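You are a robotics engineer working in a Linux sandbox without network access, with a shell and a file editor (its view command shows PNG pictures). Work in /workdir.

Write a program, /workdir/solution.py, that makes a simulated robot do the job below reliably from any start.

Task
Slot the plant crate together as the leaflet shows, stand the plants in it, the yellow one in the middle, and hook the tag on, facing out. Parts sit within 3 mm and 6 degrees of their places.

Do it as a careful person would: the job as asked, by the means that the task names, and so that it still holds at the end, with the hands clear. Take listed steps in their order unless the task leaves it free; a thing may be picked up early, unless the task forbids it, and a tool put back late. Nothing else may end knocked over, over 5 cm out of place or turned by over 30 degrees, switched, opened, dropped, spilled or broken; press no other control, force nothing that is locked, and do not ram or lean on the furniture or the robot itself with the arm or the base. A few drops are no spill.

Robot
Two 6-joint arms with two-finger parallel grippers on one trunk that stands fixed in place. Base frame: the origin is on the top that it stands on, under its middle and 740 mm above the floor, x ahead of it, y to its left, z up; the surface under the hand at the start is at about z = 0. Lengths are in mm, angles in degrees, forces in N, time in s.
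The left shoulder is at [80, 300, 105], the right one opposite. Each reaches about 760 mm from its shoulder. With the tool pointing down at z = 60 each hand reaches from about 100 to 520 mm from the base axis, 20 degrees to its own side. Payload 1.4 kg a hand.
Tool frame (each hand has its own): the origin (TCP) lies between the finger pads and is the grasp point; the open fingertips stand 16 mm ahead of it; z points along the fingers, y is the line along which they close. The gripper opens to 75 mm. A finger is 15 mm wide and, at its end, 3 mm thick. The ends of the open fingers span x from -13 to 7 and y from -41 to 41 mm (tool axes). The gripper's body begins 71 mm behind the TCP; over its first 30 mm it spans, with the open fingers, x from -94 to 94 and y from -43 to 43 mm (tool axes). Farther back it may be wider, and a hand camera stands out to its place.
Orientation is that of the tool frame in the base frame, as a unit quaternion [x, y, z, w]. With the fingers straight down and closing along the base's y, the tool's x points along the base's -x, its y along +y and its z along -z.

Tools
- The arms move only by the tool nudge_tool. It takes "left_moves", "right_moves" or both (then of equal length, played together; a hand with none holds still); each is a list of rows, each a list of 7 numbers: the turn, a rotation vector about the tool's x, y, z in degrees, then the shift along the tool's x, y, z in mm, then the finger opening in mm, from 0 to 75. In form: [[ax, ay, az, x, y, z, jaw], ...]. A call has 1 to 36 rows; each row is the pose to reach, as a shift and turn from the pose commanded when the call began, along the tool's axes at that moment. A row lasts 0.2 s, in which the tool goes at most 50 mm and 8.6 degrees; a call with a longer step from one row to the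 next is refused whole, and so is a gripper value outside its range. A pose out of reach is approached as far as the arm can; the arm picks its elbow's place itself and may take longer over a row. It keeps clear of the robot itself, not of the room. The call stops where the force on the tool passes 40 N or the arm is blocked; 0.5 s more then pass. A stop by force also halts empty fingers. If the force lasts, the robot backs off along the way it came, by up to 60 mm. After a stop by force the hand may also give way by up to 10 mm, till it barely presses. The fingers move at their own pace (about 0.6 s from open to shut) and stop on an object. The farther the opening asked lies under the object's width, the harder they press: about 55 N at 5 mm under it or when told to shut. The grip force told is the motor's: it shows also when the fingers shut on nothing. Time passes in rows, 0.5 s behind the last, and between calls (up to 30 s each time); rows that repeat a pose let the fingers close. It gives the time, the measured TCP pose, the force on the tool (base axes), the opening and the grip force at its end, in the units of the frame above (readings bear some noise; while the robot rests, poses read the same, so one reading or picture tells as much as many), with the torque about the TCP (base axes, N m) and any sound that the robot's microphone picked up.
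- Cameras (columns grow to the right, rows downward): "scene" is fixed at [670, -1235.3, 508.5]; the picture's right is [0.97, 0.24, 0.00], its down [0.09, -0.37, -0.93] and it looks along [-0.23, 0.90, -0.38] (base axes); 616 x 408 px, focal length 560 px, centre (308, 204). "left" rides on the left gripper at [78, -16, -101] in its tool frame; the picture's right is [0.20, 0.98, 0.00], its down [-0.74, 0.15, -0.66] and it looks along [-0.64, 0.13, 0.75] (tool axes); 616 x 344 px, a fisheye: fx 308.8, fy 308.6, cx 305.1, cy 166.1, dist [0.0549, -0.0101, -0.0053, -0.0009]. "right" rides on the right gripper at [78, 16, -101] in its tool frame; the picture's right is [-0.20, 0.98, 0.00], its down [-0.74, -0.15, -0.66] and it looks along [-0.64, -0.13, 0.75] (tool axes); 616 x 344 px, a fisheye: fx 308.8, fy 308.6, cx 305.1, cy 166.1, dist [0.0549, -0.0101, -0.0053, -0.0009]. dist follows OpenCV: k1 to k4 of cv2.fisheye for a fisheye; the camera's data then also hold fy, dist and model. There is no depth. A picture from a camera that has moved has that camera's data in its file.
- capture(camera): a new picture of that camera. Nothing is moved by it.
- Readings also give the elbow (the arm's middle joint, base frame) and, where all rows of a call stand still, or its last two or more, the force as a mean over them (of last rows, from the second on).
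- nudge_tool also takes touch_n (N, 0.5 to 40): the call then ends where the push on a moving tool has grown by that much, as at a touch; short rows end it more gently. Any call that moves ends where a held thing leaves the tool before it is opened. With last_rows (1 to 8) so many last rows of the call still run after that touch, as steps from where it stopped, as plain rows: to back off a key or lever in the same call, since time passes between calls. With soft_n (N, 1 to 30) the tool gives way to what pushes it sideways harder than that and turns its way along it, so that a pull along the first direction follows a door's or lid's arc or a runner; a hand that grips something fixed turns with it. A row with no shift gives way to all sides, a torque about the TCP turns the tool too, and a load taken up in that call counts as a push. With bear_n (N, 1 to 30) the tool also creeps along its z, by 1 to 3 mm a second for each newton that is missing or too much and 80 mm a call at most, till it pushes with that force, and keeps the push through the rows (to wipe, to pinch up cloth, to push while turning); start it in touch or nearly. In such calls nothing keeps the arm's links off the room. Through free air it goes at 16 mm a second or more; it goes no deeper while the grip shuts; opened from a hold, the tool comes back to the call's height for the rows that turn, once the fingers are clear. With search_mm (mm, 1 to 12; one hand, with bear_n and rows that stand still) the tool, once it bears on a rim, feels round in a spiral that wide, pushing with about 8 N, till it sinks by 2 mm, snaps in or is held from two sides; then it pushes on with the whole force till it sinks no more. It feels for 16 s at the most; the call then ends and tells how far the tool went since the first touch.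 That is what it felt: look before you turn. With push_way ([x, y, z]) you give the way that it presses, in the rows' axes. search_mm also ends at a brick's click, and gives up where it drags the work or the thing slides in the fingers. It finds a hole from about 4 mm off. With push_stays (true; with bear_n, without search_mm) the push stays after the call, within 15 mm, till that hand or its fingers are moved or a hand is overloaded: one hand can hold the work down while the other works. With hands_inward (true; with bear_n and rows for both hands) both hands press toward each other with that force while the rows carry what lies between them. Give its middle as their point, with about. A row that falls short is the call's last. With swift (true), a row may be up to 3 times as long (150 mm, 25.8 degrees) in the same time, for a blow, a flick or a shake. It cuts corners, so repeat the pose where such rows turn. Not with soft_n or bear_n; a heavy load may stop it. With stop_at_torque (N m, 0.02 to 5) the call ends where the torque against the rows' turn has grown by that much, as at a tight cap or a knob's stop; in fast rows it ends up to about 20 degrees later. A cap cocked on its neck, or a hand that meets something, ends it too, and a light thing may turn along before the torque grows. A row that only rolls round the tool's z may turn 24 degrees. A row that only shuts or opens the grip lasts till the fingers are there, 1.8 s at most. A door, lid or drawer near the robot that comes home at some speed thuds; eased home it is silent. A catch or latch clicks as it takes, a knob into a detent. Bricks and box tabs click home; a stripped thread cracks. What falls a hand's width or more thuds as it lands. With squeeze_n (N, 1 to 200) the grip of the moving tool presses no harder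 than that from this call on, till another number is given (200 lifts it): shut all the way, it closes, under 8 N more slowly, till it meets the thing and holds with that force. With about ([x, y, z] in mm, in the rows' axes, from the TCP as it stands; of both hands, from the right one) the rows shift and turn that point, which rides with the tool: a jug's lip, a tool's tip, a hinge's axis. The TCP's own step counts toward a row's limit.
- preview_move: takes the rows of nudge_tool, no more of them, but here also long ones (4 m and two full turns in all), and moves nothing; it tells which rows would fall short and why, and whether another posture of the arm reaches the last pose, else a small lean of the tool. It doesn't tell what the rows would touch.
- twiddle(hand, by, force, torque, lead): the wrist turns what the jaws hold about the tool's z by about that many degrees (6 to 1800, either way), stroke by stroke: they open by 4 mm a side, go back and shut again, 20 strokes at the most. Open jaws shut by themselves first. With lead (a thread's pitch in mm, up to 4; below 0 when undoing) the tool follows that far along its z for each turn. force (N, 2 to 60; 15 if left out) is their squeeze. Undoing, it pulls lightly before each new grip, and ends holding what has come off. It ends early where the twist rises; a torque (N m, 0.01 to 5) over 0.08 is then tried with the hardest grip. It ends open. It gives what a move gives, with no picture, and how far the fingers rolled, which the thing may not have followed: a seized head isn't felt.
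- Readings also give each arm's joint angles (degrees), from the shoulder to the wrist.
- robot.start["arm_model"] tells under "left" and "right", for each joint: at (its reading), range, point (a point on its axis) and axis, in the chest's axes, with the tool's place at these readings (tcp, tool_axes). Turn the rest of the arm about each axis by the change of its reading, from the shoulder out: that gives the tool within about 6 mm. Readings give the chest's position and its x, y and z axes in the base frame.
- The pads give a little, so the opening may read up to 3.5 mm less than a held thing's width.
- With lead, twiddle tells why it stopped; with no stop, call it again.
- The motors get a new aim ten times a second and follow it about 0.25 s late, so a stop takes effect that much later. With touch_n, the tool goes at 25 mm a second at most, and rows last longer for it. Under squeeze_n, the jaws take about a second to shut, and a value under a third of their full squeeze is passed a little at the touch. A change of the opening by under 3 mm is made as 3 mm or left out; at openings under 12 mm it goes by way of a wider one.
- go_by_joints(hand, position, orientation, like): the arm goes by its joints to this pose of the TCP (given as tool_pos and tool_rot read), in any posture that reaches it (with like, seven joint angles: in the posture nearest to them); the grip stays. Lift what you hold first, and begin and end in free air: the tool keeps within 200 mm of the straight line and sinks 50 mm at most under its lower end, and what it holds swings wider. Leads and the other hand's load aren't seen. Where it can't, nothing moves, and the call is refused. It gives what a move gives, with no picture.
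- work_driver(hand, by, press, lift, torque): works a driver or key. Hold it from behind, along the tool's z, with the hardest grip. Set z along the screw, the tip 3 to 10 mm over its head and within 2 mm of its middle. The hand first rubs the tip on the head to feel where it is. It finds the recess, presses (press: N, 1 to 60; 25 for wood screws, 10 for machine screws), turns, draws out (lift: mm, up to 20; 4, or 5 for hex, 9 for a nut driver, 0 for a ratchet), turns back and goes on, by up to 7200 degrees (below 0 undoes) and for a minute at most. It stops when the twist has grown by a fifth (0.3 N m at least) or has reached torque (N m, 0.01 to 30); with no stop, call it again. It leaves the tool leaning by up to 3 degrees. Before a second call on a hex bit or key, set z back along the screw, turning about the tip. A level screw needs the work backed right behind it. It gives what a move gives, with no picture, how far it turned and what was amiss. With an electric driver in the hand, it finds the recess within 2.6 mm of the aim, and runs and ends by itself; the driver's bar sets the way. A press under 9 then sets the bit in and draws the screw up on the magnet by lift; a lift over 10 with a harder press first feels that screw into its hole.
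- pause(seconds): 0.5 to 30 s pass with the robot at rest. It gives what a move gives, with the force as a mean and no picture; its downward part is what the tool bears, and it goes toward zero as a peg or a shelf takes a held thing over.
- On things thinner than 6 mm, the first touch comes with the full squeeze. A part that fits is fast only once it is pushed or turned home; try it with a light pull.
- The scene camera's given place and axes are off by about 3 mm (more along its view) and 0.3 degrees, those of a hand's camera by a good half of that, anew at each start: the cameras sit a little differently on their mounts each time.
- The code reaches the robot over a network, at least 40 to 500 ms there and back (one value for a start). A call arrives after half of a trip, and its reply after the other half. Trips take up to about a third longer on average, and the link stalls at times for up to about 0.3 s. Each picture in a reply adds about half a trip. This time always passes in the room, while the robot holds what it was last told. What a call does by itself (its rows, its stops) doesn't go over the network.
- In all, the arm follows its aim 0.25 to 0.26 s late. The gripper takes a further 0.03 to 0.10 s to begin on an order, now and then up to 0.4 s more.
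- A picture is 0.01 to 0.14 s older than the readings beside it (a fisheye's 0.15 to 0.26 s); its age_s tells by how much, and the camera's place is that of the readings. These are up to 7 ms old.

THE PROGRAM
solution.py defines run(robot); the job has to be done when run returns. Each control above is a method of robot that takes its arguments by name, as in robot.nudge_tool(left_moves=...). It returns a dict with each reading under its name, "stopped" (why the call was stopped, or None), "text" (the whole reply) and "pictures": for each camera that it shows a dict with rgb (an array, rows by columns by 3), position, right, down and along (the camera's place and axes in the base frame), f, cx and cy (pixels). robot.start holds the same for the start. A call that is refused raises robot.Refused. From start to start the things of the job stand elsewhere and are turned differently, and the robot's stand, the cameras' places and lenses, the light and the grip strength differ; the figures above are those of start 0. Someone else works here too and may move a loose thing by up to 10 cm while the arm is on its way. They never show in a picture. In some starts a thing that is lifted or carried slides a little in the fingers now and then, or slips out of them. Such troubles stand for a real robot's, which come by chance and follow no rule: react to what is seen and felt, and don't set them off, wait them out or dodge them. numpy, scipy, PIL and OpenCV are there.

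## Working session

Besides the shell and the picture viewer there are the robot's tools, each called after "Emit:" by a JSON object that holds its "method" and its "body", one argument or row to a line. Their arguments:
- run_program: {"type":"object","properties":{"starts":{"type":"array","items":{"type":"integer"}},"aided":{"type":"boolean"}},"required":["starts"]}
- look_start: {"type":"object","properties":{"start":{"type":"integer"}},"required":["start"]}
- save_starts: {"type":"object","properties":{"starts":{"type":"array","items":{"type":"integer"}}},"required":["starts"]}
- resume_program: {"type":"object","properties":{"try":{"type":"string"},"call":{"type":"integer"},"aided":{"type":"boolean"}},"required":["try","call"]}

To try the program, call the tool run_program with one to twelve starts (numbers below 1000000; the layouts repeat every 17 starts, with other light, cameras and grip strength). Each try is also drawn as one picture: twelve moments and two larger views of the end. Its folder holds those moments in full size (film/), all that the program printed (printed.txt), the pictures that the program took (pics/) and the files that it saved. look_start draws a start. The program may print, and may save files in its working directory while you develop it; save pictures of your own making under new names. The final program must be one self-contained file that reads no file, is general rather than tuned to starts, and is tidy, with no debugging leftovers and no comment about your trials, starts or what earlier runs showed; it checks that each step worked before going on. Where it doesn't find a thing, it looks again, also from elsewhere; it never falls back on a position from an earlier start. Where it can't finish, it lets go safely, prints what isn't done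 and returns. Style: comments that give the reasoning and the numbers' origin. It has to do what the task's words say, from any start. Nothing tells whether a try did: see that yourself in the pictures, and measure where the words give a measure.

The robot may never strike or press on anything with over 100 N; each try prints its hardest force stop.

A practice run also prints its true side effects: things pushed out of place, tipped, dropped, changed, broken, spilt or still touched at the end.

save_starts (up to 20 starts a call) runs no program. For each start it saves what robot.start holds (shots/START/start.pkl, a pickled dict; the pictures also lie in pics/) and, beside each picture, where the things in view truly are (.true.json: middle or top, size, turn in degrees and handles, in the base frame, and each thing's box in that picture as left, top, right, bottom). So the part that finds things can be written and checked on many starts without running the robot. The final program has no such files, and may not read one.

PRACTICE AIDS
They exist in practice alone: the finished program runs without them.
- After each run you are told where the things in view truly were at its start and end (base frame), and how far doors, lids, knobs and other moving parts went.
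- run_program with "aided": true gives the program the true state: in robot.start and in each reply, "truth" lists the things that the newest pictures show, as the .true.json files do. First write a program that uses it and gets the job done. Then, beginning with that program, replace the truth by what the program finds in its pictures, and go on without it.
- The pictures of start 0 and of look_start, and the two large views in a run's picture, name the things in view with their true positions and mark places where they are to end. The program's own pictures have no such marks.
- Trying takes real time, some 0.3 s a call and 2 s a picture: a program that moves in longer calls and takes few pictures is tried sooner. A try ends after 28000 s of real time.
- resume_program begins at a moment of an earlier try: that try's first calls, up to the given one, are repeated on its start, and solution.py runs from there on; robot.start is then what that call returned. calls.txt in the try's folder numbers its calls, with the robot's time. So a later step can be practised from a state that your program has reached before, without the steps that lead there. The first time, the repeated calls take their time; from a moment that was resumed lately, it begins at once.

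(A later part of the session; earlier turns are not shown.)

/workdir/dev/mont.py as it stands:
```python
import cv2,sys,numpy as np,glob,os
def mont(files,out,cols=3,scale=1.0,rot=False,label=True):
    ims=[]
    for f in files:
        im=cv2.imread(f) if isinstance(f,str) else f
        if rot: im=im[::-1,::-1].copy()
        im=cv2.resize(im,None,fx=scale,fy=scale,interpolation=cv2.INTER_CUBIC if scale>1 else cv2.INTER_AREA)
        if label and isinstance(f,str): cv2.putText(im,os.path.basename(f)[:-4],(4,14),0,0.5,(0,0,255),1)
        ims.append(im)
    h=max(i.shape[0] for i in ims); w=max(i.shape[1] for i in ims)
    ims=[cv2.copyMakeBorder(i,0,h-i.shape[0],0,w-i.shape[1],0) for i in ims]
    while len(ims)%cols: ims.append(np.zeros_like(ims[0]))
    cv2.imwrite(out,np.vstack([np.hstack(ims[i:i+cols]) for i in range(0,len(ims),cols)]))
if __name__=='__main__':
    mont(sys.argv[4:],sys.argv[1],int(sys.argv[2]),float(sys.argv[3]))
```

```bash
cd /workdir; grep -v '^left_\|^chest\|elbow\|gripper_force\|width\|^right_' runs/004_start0/printed.txt | cut -c1-220 | head -62;  python3 dev/mont.py v/a.png 4 0.75 $(ls runs/004_start0/pics/*.png | tail -n +4)
```

```text
floor p [ 379.7 -219.8  130.6] err [-0.3  0.2  0.6] [-0.2 -0.1  0.1] F [-5.1 -1.3 -3.8] w 74.9 0.0 q [10.4 15.7 84.7 76.2 94.1 49.1] 
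floor p [ 399.9 -229.    83.5] err [-0.1  1.   3.5] [-0.2 -0.3  0.1] F [5.5 3.2 2.3] w 74.9 0.1 q [ 8.3 19.9 89.8 66.6 93.8 47.1] 
floor p [ 370.7 -209.5   45.3] err [0.7 0.5 0.3] [ 0.1  0.3 -0.1] F [5.5 0.7 1.1] w 74.9 0.1 q [ 14.1  13.9 106.2  54.1  97.8  52.7] 
floor p [ 400.2 -298.    45.5] err [0.2 2.  0.5] [0.4 0.2 0.3] F [5.8 3.2 1.5] w 74.9 0.0 q [  7.4   2.4 123.3  28.6 114.   40.6] 
floor p [ 438.8 -319.4   44.8] err [-1.2  0.6 -0.2] [ 0.  -0.1 -0.2] F [-6.1  1.5 -2. ] w 74.9 0.1 q [ -7.1   7.3 119.3  21.4  74.9 -22.5] 
floor p [ 438.6 -289.9  100.8] err [-1.4  0.1  0.8] [ 0.3 -0.2 -0.4] F [-7.  -0.8 -3.3] w 74.9 0.2 q [  5.6  31.8  69.3  78.7  89.6 -39.1] 
floor p [ 439.5 -288.7   99.1] err [-0.5  1.3 -0.9] [0.1 0.4 0.2] F [8.7 0.5 2.4] w 74.9 0.1 q [ 1.5 30.2 71.6 73.6 90.   1.4] 
floor p [ 302.6 -240.9  119.4] err [ 2.6 -0.9 -0.6] [-0.  -0.2  0.1] F [ 2.6 -0.2  1.5] w 74.9 0.0 q [ 10.3   3.8 101.9  74.1  90.1  20.2] 
posts p [ 216.8 -193.6  124.8] err [ 1.8  1.4 -0.2] [ 0.1 -0.3 -0.5] F [1.3 0.3 1.9] w 74.9 0.1 q [ 36.8  -9.  112.8  75.8  90.  -11.7] 
posts p [ 176.4 -160.4  109.7] err [ 1.4 -0.4 -0.3] [-0.1  0.5 -0. ] F [ 0.7 -0.4  0.1] w 74.9 0.0 q [ 49.9 -19.3 123.1  66.6  89.9   0.8] 
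posts p [ 134.8 -126.   108.9] err [-0.2 -1.  -1.1] [-0.2  0.3 -0. ] F [ 0.1 -2.3 -3.9] w 74.9 0.1 q [ 65.3 -17.6 122.1  66.2  92.5  16. ] 
posts p [ 150.5 -147.7  109.9] err [ 0.5  2.3 -0.1] [ 0.2 -0.3 -0.3] F [-0.4  1.8 -0.3] w 74.9 0.1 q [ 62.2 -21.2 124.2  68.7  84.  -37.1] 
posts p [ 189.4 -170.   114.6] err [-0.6  0.  -0.4] [ 0.   0.1 -0.1] F [-2.8  0.1 -1.8] w 74.9 0.1 q [ 58.6 -19.  122.7  76.4  89.9 -80.3] 
slats p [ 257.4 -121.7   98.8] err [-2.6 -1.7 -1.2] [-0.3 -0.1  0.1] F [-3.6 -1.  -1.8] w 74.9 0.1 q [ 45.4  -1.1 110.5  71.4  80.3 -93.8] 
slats p [279.6 -22.8  99.6] err [-0.4 -2.8 -0.4] [ 0.1 -0.4  0.1] F [-4.  -5.8 -3.4] w 74.9 0.1 q [ 54.   17.7  88.6  72.5  80.2 -85. ] 
slats p [278.8 -48.2  99.5] err [-1.2  1.8 -0.5] [0.  0.4 0.4] F [-2.8 -2.7 -2.6] w 74.9 0.1 q [ 48.8   4.9 105.1  50.2  89.6  -0.4] 
posts p [ 217.2 -188.5  120.6] err [2.2 1.5 0.6] [-0.2 -0.4  0.7] F [1.8 0.6 1.3] w 74.9 0.1 q [ 26.3 -11.5 115.8  75.3  90.4  45.5] 
 p [ 210.1 -198.8  113. ] err [1.1 0.2 1. ] [ 0.2 -0.   0.2] F [4.4 1.2 3. ] w 45.0 0.0 q [ 34.  -21.6 123.4  74.  104.3  74.3] 
 p [ 208.7 -198.6   64.3] err [-0.3  0.4  2.3] [ 0.4 -0.2 -0.1] F [0.4 0.3 1.5] w 45.0 0.0 q [ 34.3 -21.4 134.4  62.5 104.3  74.8] 
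 p [ 209.2 -198.3   62.6] err [0.2 0.7 0.6] [ 0.1 -0.  -0.1] F [-0.2 -1.5  0.7] w 23.4 55.0 q [ 34.3 -20.8 134.4  62.4 104.4  75. ] 
time: 45.2
right joints allow a turn about the tool's z of: [40.0, -220.0]
 p [ 207.8 -199.7  119.8] err [-1.2 -0.7 -2.2] [-0.   0.3 -0.1] F [-0.4 -1.1 -2.1] w 23.4 55.2 q [ 34.2 -21.4 121.8  76.2 104.4  74.9] 
time: 47.5
right joints allow a turn about the tool's z of: [40.0, -220.0]
 p [281.1  70.7 271.8] err [1.1 0.7 1.8] [-0.2 -0.1  0.3] F [ 0.4  0.4 -0.5] w 74.9 0.1 q [ 28.2  -9.7  90.5  64.6  43.9 -46.4] 
 p [247.3 -97.7 175. ] err [-32.7 -87.7 -50. ] [ 0.3  0.3 -0.2] F [ 1.1 -0.6  0.2] w 23.4 55.2 q [ 47.    1.8  90.   87.7 104.6  88.2] 
 p [249.  -97.7 175.9] err [-31.  -87.7 -49.1] [-0.1 -0.1 -0.5] F [3.2 4.4 3.9] w 23.4 54.9 q [ 47.1  -0.8  92.7  77.8 101.2  46.6] 
 p [248.4 -97.8 176. ] err [-31.6 -87.8 -49. ] [-0.  -0.1 -0.4] F [-3.  -2.6 -2.8] w 23.4 55.1 q [47.1 -2.2 94.4 72.9 90.8  2.4] 
 p [247.2 -96.9 176.1] err [-32.8 -86.9 -48.9] [ 0.2 -0.1 -0.2] F [-2.1 -1.5 -2.4] w 23.4 54.8 q [ 47.2  -1.4  93.3  76.7  79.8 -41.7] 
 p [247.1 -96.8 176.6] err [-32.9 -86.8 -48.4] [-0.3  0.2  0.1] F [-1.8  1.   0. ] w 23.4 54.6 q [ 23.5 -24.3 124.8  45.4  37.6 -49.3] 
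 p [247.2 -97.5 174.4] err [-32.8 -87.5 -50.6] [-0.1  0.2  0.4] F [ 2.2 -2.6 -4. ] w 23.4 54.8 q [ 72.  -21.1 122.6  50.  145.   56.4] 
 p [ 367.1 -315.2   60.4] err [-32.9 -85.2 -49.6] [ 0.  -0.5 -0.1] F [-4.6  0.8 -3.3] w 23.0 54.6 q [ -2.8   5.5 112.8  49.   98.7  35.3] 
ax0 2 p [ 369.  -315.8   60.8] err [-33.  -85.8 -49.2] [-0.  -0.4 -0.1] F [-1.   0.8 -0.9] w 23.0 55.1 q [ -2.8   6.  112.1  49.4  98.8  35.3] 
ax0 4 p [ 371.4 -316.    61.1] err [-32.6 -86.  -48.9] [-0.  -0.2 -0.1] F [-6.   1.2 -1.7] w 23.0 55.3 q [ -2.9   6.5 111.5  49.5  98.8  35.3] 
ax0 6 p [ 373.  -315.9   60.5] err [-33.  -85.9 -49.5] [-0.  -0.2 -0.1] F [-4.5 -0.1 -2.6] w 23.0 55.1 q [ -2.8   7.  111.1  49.5  98.8  35.3] 
ax0 8 p [ 375.2 -316.    60.8] err [-32.8 -86.  -49.2] [-0.  -0.2 -0. ] F [-1.5  0.4 -0.8] w 23.0 54.9 q [ -2.8   7.4 110.5  49.6  98.8  35.3] 
ax0 6 p [ 375.1 -316.2   60.9] err [-30.9 -86.2 -49.1] [-0.  -0.2 -0. ] F [1.3 0.7 0. ] w 23.0 54.9 q [ -2.9   7.4 110.6  49.6  98.8  35.3] 
ax0 4 p [ 372.5 -316.1   59.7] err [-31.5 -86.1 -50.3] [-0.   0.  -0.1] F [2.1 0.  0.7] w 23.0 55.4 q [ -2.9   7.1 111.1  49.6  98.8  35.3] 
ax0 2 p [ 370.9 -315.7   60.2] err [-31.1 -85.7 -49.8] [-0.   0.  -0.1] F [2.3 0.  1.3] w 23.0 54.9 q [ -2.8   6.7 111.5  49.6  98.8  35.3] 
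ax0 0 p [ 368.8 -315.9   60.4] err [-31.2 -85.9 -49.6] [-0.   0.  -0.1] F [1.5 0.3 0.1] w 23.0 55.2 q [ -2.9   6.2 111.9  49.6  98.8  35.3] 
ax0 -2 p [ 367.2 -315.8   60.8] err [-30.8 -85.8 -49.2] [-0.1 -0.1 -0.1] F [ 3.  -0.1 -0.6] w 23.0 54.9 q [ -2.9   5.8 112.3  49.6  98.8  35.3] 
ax0 -4 p [ 364.1 -315.8   60. ] err [-31.9 -85.8 -50. ] [ 0.   0.1 -0.1] F [-0.7  0.9 -1.9] w 23.0 55.2 q [ -2.9   5.4 113.   49.5  98.8  35.2] 
ax0 -6 p [ 362.4 -316.3   60.2] err [-31.6 -86.3 -49.8] [ 0.   0.1 -0.1] F [2.5 0.9 0.8] w 23.0 55.4 q [ -3.    5.  113.4  49.5  98.8  35.2] 
ax0 -8 p [ 360.5 -316.2   60.4] err [-31.5 -86.2 -49.6] [-0.   0.  -0.1] F [2.5 0.1 0.1] w 23.0 54.7 q [ -3.    4.5 113.8  49.5  98.8  35.1] 
ax0 -4 p [ 361.5 -316.3   60.7] err [-34.5 -86.3 -49.3] [-0.   0.  -0.1] F [-1.2  0.5 -0.9] w 23.0 54.8 q [ -3.    4.7 113.6  49.5  98.8  35.1] 
ax0 0 p [ 366.  -316.4   60.5] err [-34.  -86.4 -49.5] [-0.1 -0.1 -0.1] F [-3.7  0.1 -1.2] w 23.0 55.2 q [ -3.    5.6 112.6  49.5  98.8  35.1] 
ax1 2 p [ 365.8 -314.9   60.1] err [-34.2 -86.9 -49.9] [-0.1  0.   0.1] F [-1.3 -0.7  0.9] w 23.0 55.2 q [ -2.7   5.7 112.7  49.5  98.8  35.3] 
ax1 4 p [ 367.  -313.    60.6] err [-33.  -87.  -49.4] [ 0.1 -0.3  0. ] F [ 2.5 -1.1  0.2] w 23.0 55.1 q [ -2.4   5.7 112.5  49.5  98.8  35.7] 
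ax1 6 p [ 367.8 -311.1   60.7] err [-32.2 -87.1 -49.3] [ 0.1 -0.3  0. ] F [ 1.5 -0.9  1.7] w 23.0 54.9 q [ -2.1   5.8 112.4  49.6  98.8  35.9] 
ax1 8 p [ 368.  -309.6   60.8] err [-32.  -87.6 -49.2] [ 0.2 -0.3 -0.1] F [-5.5  1.2 -3.5] w 23.0 55.1 q [ -1.8   5.8 112.3  49.6  98.8  36.4] 
ax1 6 p [ 367.6 -309.9   60.9] err [-32.4 -85.9 -49.1] [ 0.2 -0.2  0. ] F [-0.5  0.2 -1. ] w 23.0 55.1 q [ -1.9   5.8 112.3  49.7  98.8  36.3] 
ax1 4 p [ 367.6 -311.6   60.9] err [-32.4 -85.6 -49.1] [ 0.1 -0.2 -0.1] F [-0.8  0.7  0. ] w 23.0 55.0 q [ -2.2   5.8 112.3  49.7  98.8  35.9] 
ax1 2 p [ 367.3 -313.9   61.3] err [-32.7 -85.9 -48.7] [ 0.1 -0.2 -0.1] F [-0.3  0.3 -0.8] w 23.0 54.7 q [ -2.6   5.8 112.3  49.7  98.8  35.6] 
ax1 0 p [ 367.1 -315.5   61.1] err [-32.9 -85.5 -48.9] [ 0.1 -0.  -0.1] F [-3.6  0.8 -0.2] w 23.0 54.7 q [ -2.9   5.8 112.3  49.7  98.7  35.3] 
ax1 -2 p [ 367.  -317.1   60.9] err [-33.  -85.1 -49.1] [ 0.1 -0.  -0.1] F [-2.1  0.3  0. ] w 23.0 55.1 q [ -3.2   5.8 112.3  49.6  98.7  35. ] 
ax1 -4 p [ 366.4 -319.3   61.1] err [-33.6 -85.3 -48.9] [-0.   0.  -0.1] F [-1.2  0.7  0.1] w 23.0 54.9 q [ -3.6   5.8 112.3  49.7  98.6  34.6] 
ax1 -6 p [ 366.5 -321.2   61.1] err [-33.5 -85.2 -48.9] [ 0.1  0.1 -0.1] F [-0.5  1.1 -0.8] w 23.0 54.8 q [ -3.9   5.8 112.3  49.6  98.5  34.2] 
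ax1 -8 p [ 366.3 -323.6   61.3] err [-33.7 -85.6 -48.7] [ 0.1  0.1 -0.1] F [-0.4  0.7 -0.3] w 23.0 55.0 q [ -4.3   5.8 112.2  49.6  98.4  33.8] 
ax1 -4 p [ 366.6 -321.6   61. ] err [-33.4 -87.6 -49. ] [ 0.1  0.1 -0.2] F [-4.9 -0.6 -2.1] w 23.0 54.8 q [ -4.1   5.8 112.2  49.6  98.4  34.2] 
ax1 0 p [ 367.2 -316.6   61.1] err [-32.8 -86.6 -48.9] [ 0.3 -0.1  0. ] F [-0.7 -0.7 -0.2] w 23.0 54.8 q [ -3.2   5.8 112.3  49.6  98.5  34.9] 
ax2 2 p [ 366.9 -316.8   61.5] err [-33.1 -86.8 -50.5] [ 0.2 -0.1 -0.1] F [-1.   0.2 -0.8] w 23.0 55.0 q [ -3.2   5.8 112.2  49.8  98.4  34.9] 
```

View /workdir/v/a.png

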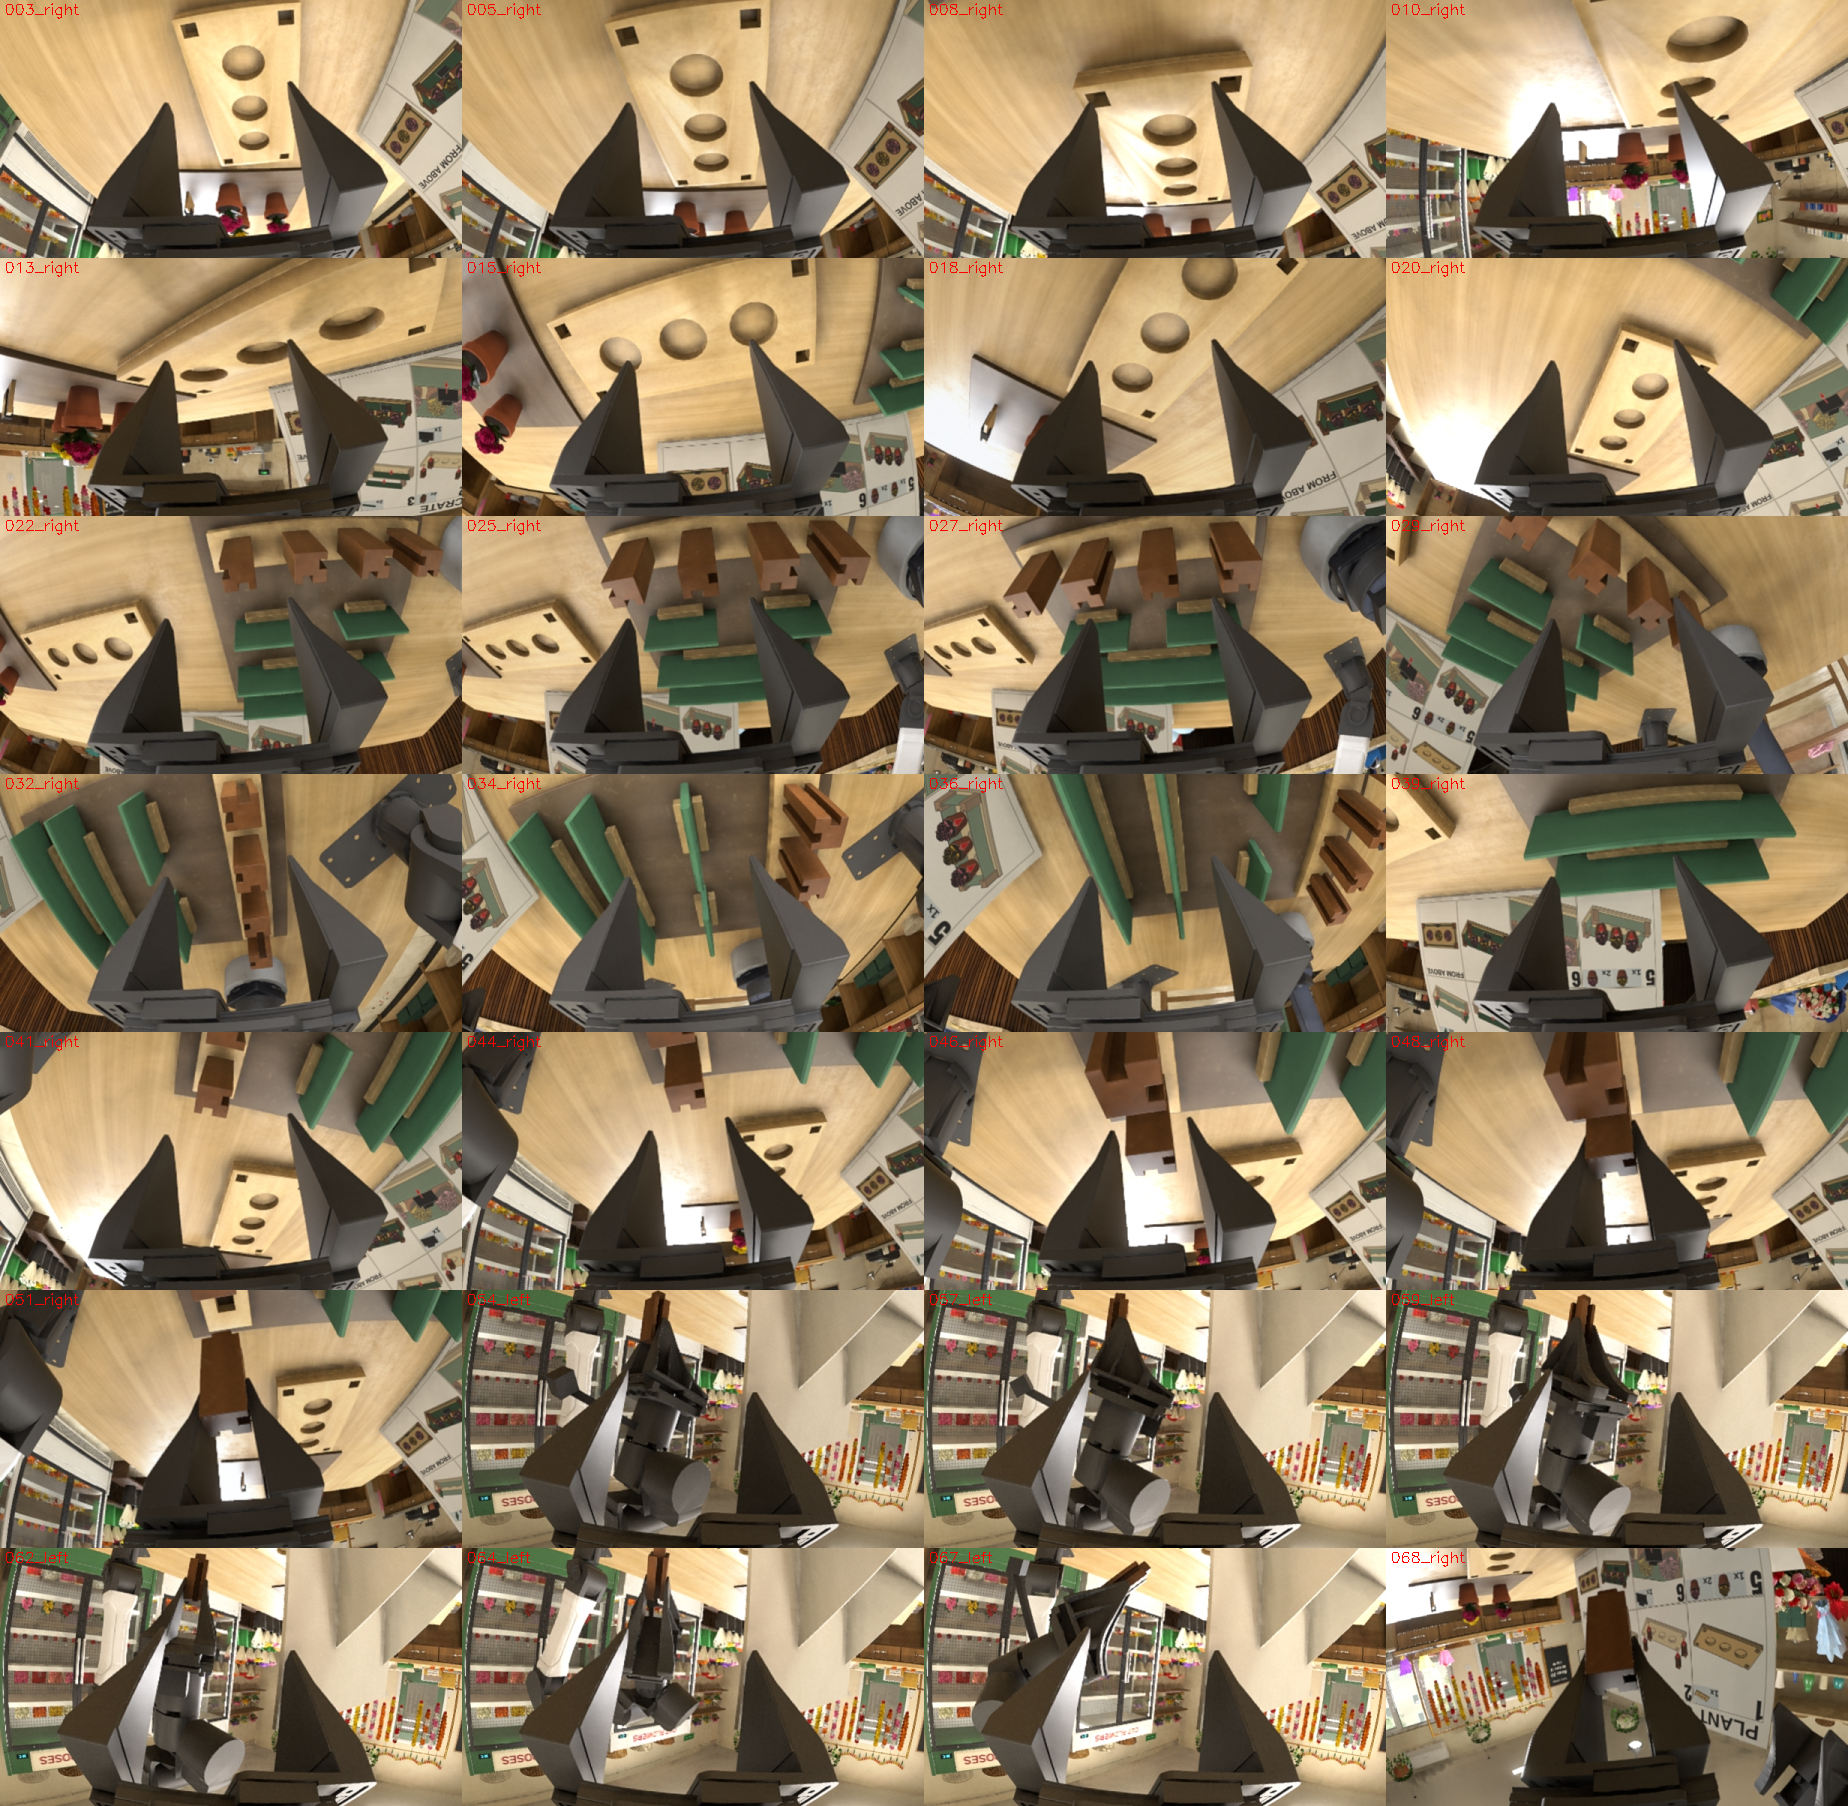

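View /workdir/runs/004_start0/film.png

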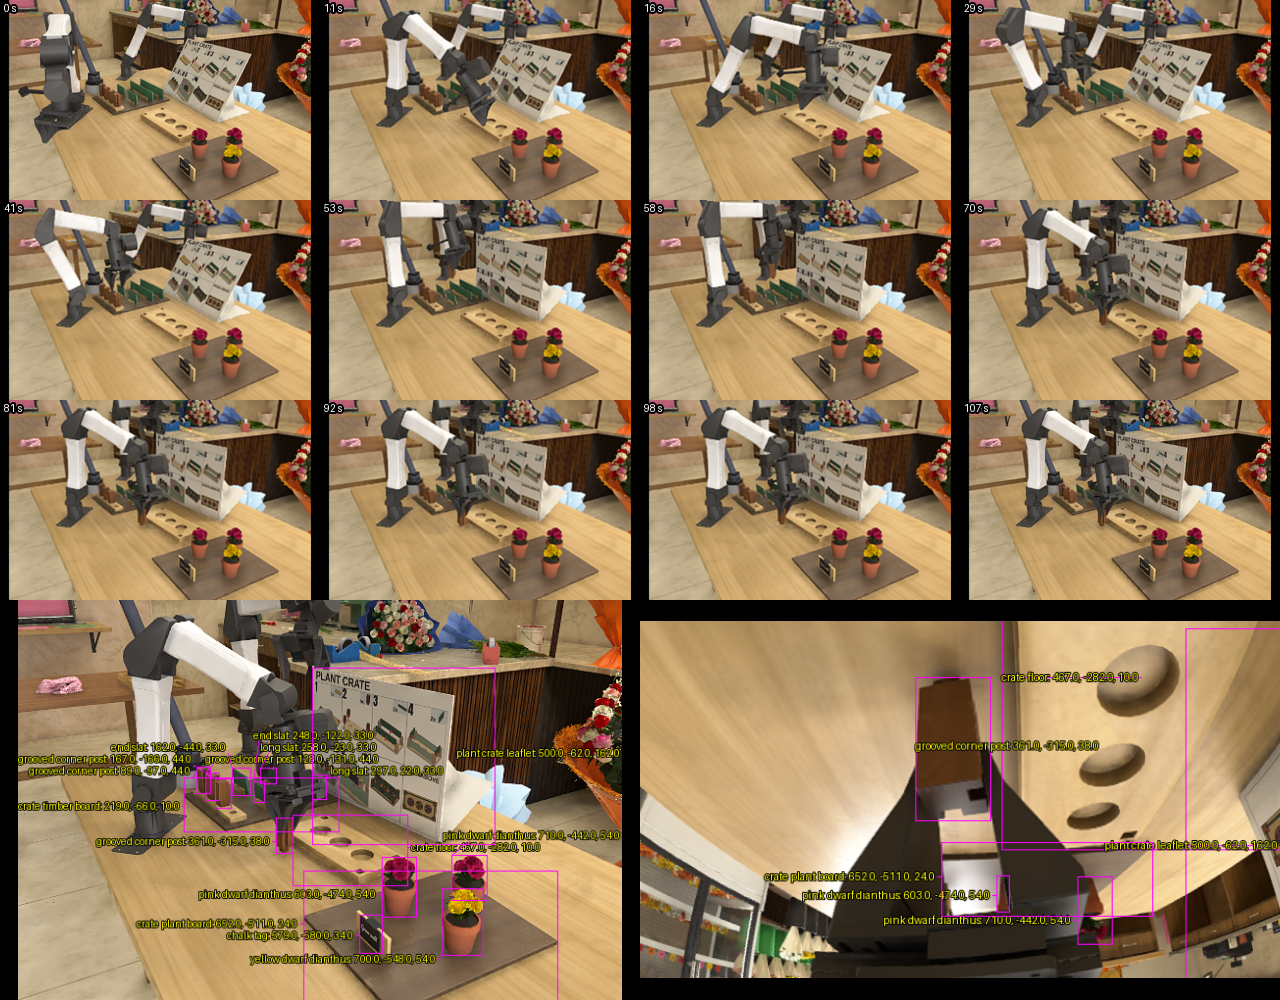

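```bash
cd /workdir; python3 - <<'E'
import cv2, numpy as np, pickle
L=pickle.load(open('runs/004_start0/log.pkl','rb'))
for l in L:
    if l['kind']=='move' and np.linalg.norm(l['cmd'][:3,3]-l['T'][:3,3])>20: print('\n'.join(x for x in l['text'].split('\n') if not x.startswith(('left_','right_','chest')))); break
P='runs/004_start0/pics/'
def z(n,x0,y0,w,h,k,c='right'):
    im=cv2.imread(P+f'{n:03d}_{c}.png')[y0:y0+h,x0:x0+w][::-1,::-1]
    im=(255*(im/255.)**0.7).astype(np.uint8)
    return cv2.resize(im,None,fx=k,fy=k,interpolation=cv2.INTER_CUBIC)
a=z(27,100,0,360,140,5)
b=np.hstack([z(51,230,0,120,200,4),z(46,210,0,130,200,4),z(67,230,0,100,100,8,'left')])
c=np.hstack([z(5,190,10,75,75,6),z(8,190,80,75,75,6),z(8,375,65,75,75,6),z(5,270,60,90,75,5)[:,:450].repeat(1,0) if 0 else z(5,275,62,75,75,6)])
cv2.imwrite('v/a.png',np.vstack([a,b,c]))
E
```

```text
time: 50.9
right hand out of reach, approached as far as the arm can: row 5 (row 5: joint 4 at its end (1 is at the shoulder); short by 20.0 mm and 0.0 degrees)
right joints allow a turn about the tool's z of: [20.0, -40.0]
```

View /workdir/v/a.png

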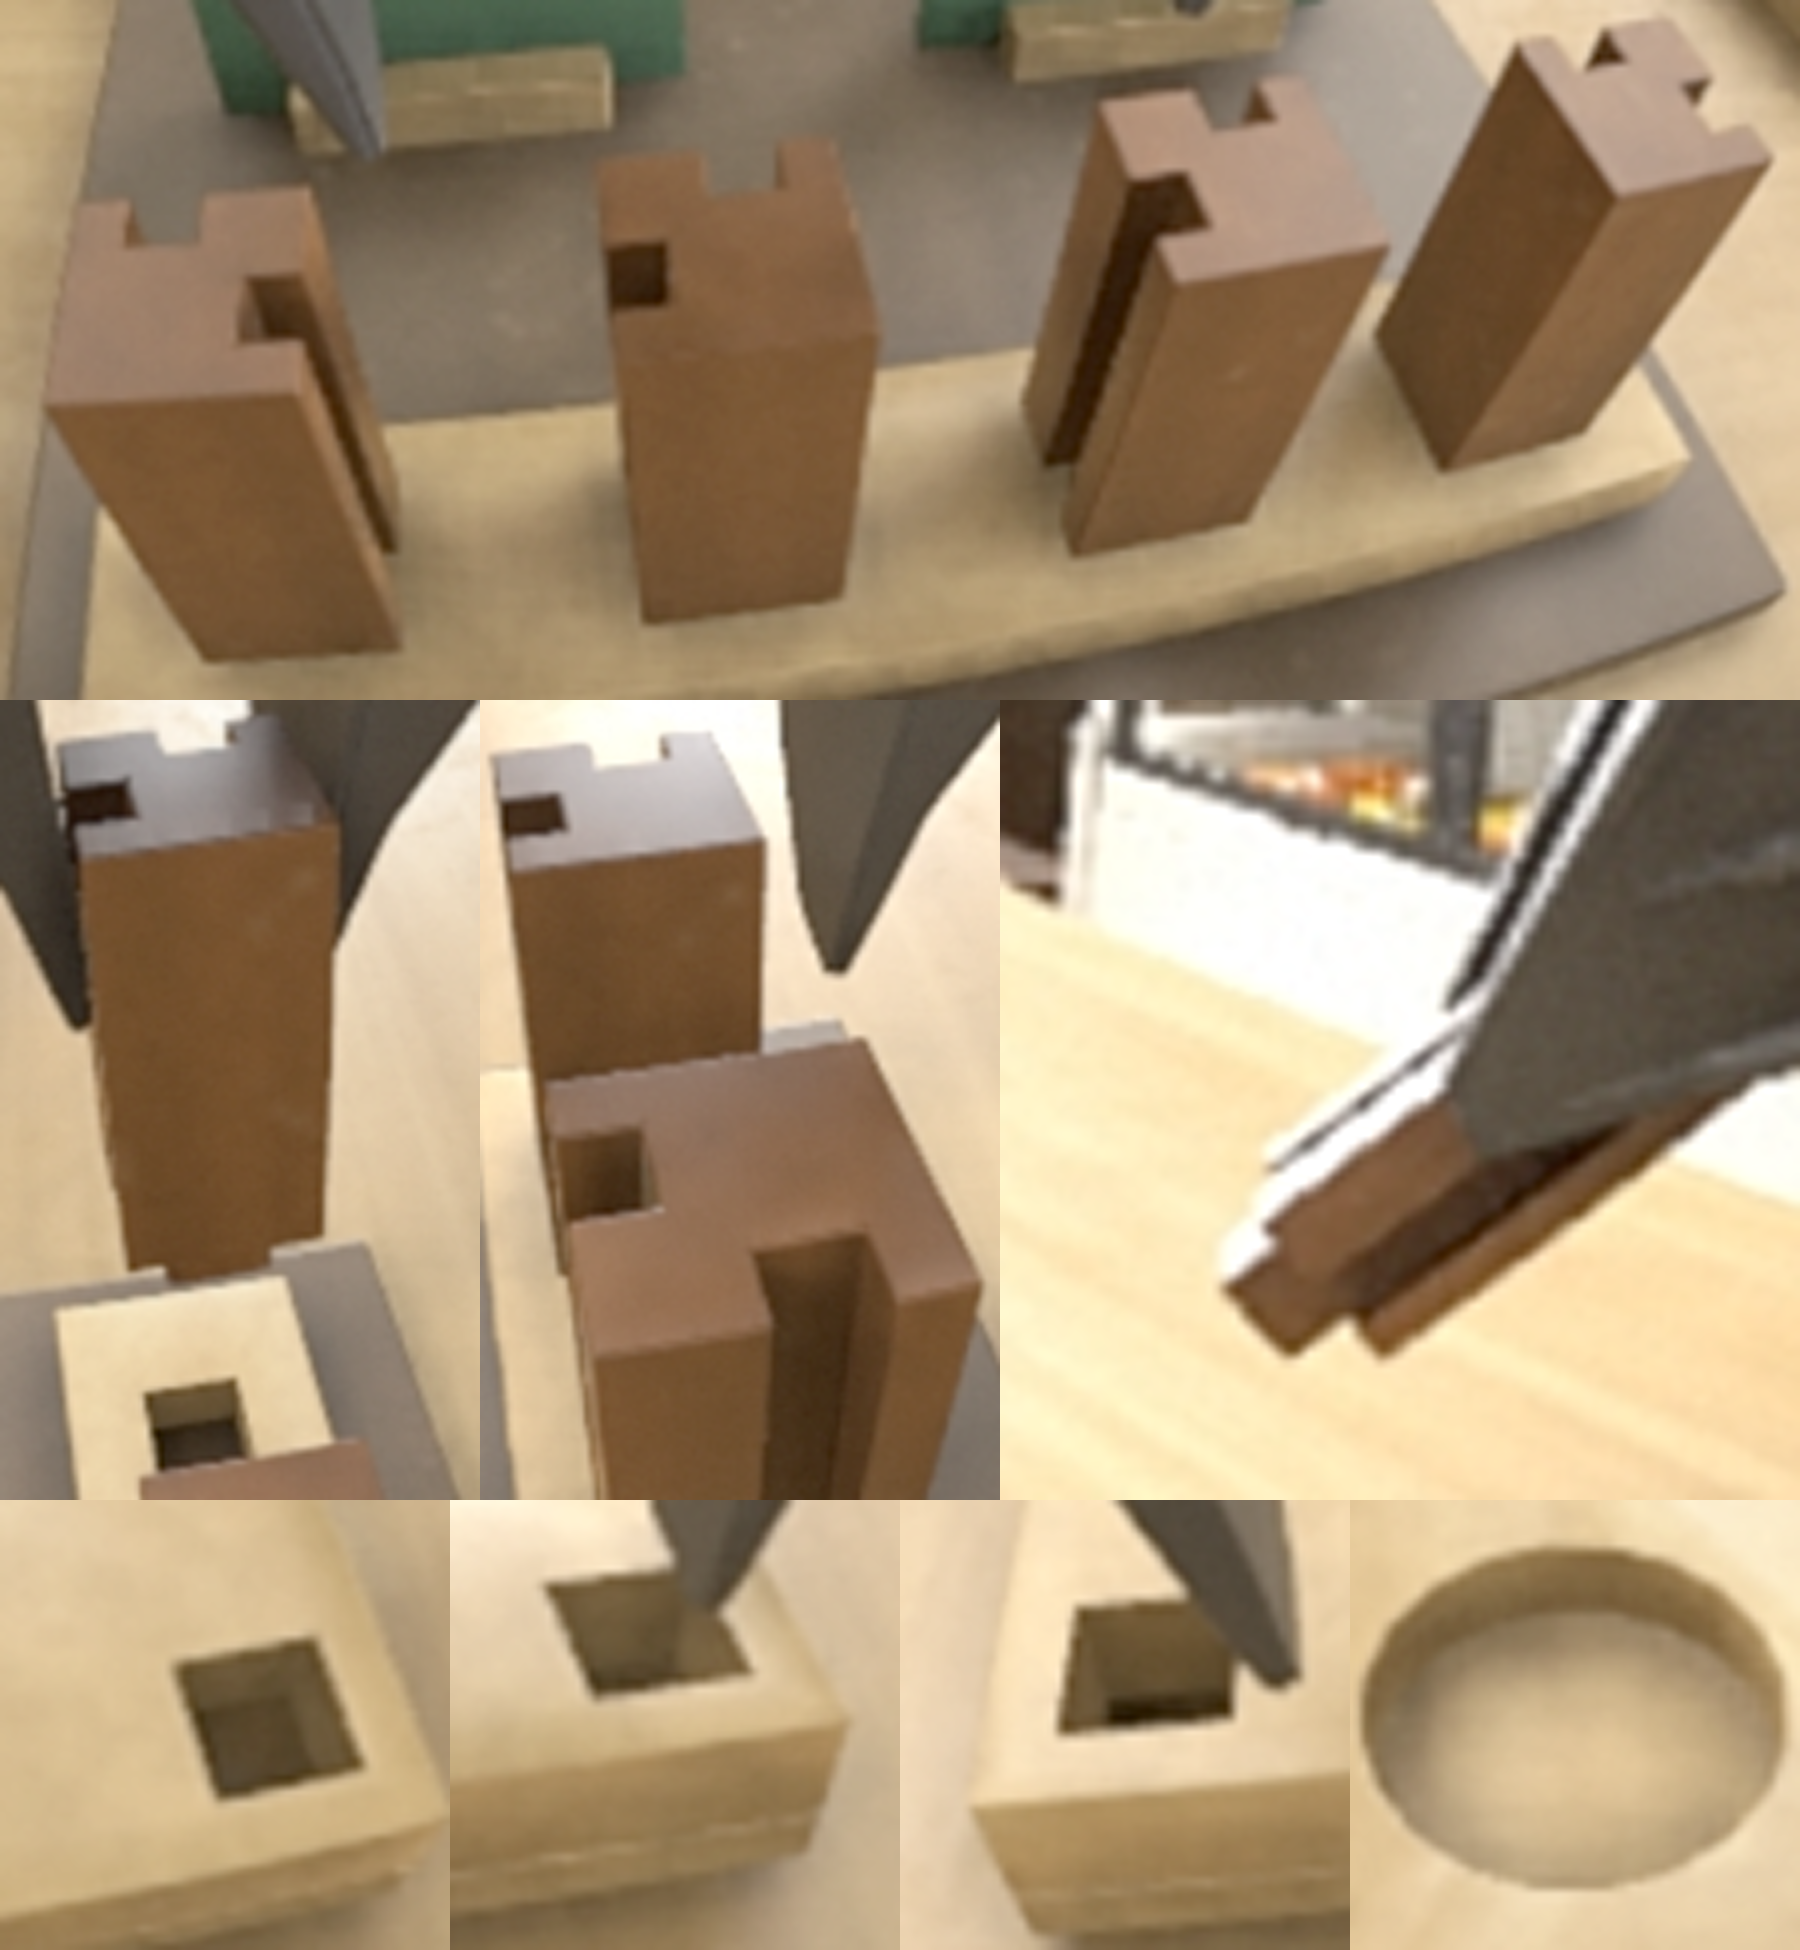

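```bash
cd /workdir; python3 - <<'E'
import cv2, numpy as np
P='runs/004_start0/pics/'
outs=[]
for n in [20,44,51]:
    im=cv2.imread(P+f'{n:03d}_right.png')
    im=(255*(im/255.)**0.55).astype(np.uint8)
    x0,y0=100,90;K=3
    b=cv2.resize(im[y0:,x0:530],None,fx=K,fy=K,interpolation=cv2.INTER_CUBIC)
    for x in range(x0,530,20):
        cv2.line(b,((x-x0)*K+1,0),((x-x0)*K+1,b.shape[0]),(255,128,0),1); cv2.putText(b,str(x),((x-x0)*K+2,12),0,0.4,(0,0,255))
    for y in range(100,344,20):
        cv2.line(b,(0,(y-y0)*K+1),(b.shape[1],(y-y0)*K+1),(255,128,0),1); cv2.putText(b,str(y),(2,(y-y0)*K-2),0,0.4,(0,0,255))
    outs.append(b)
cv2.imwrite('v/a.png',np.vstack([outs[0],outs[2]]))
E
```

```text
(no output)
```

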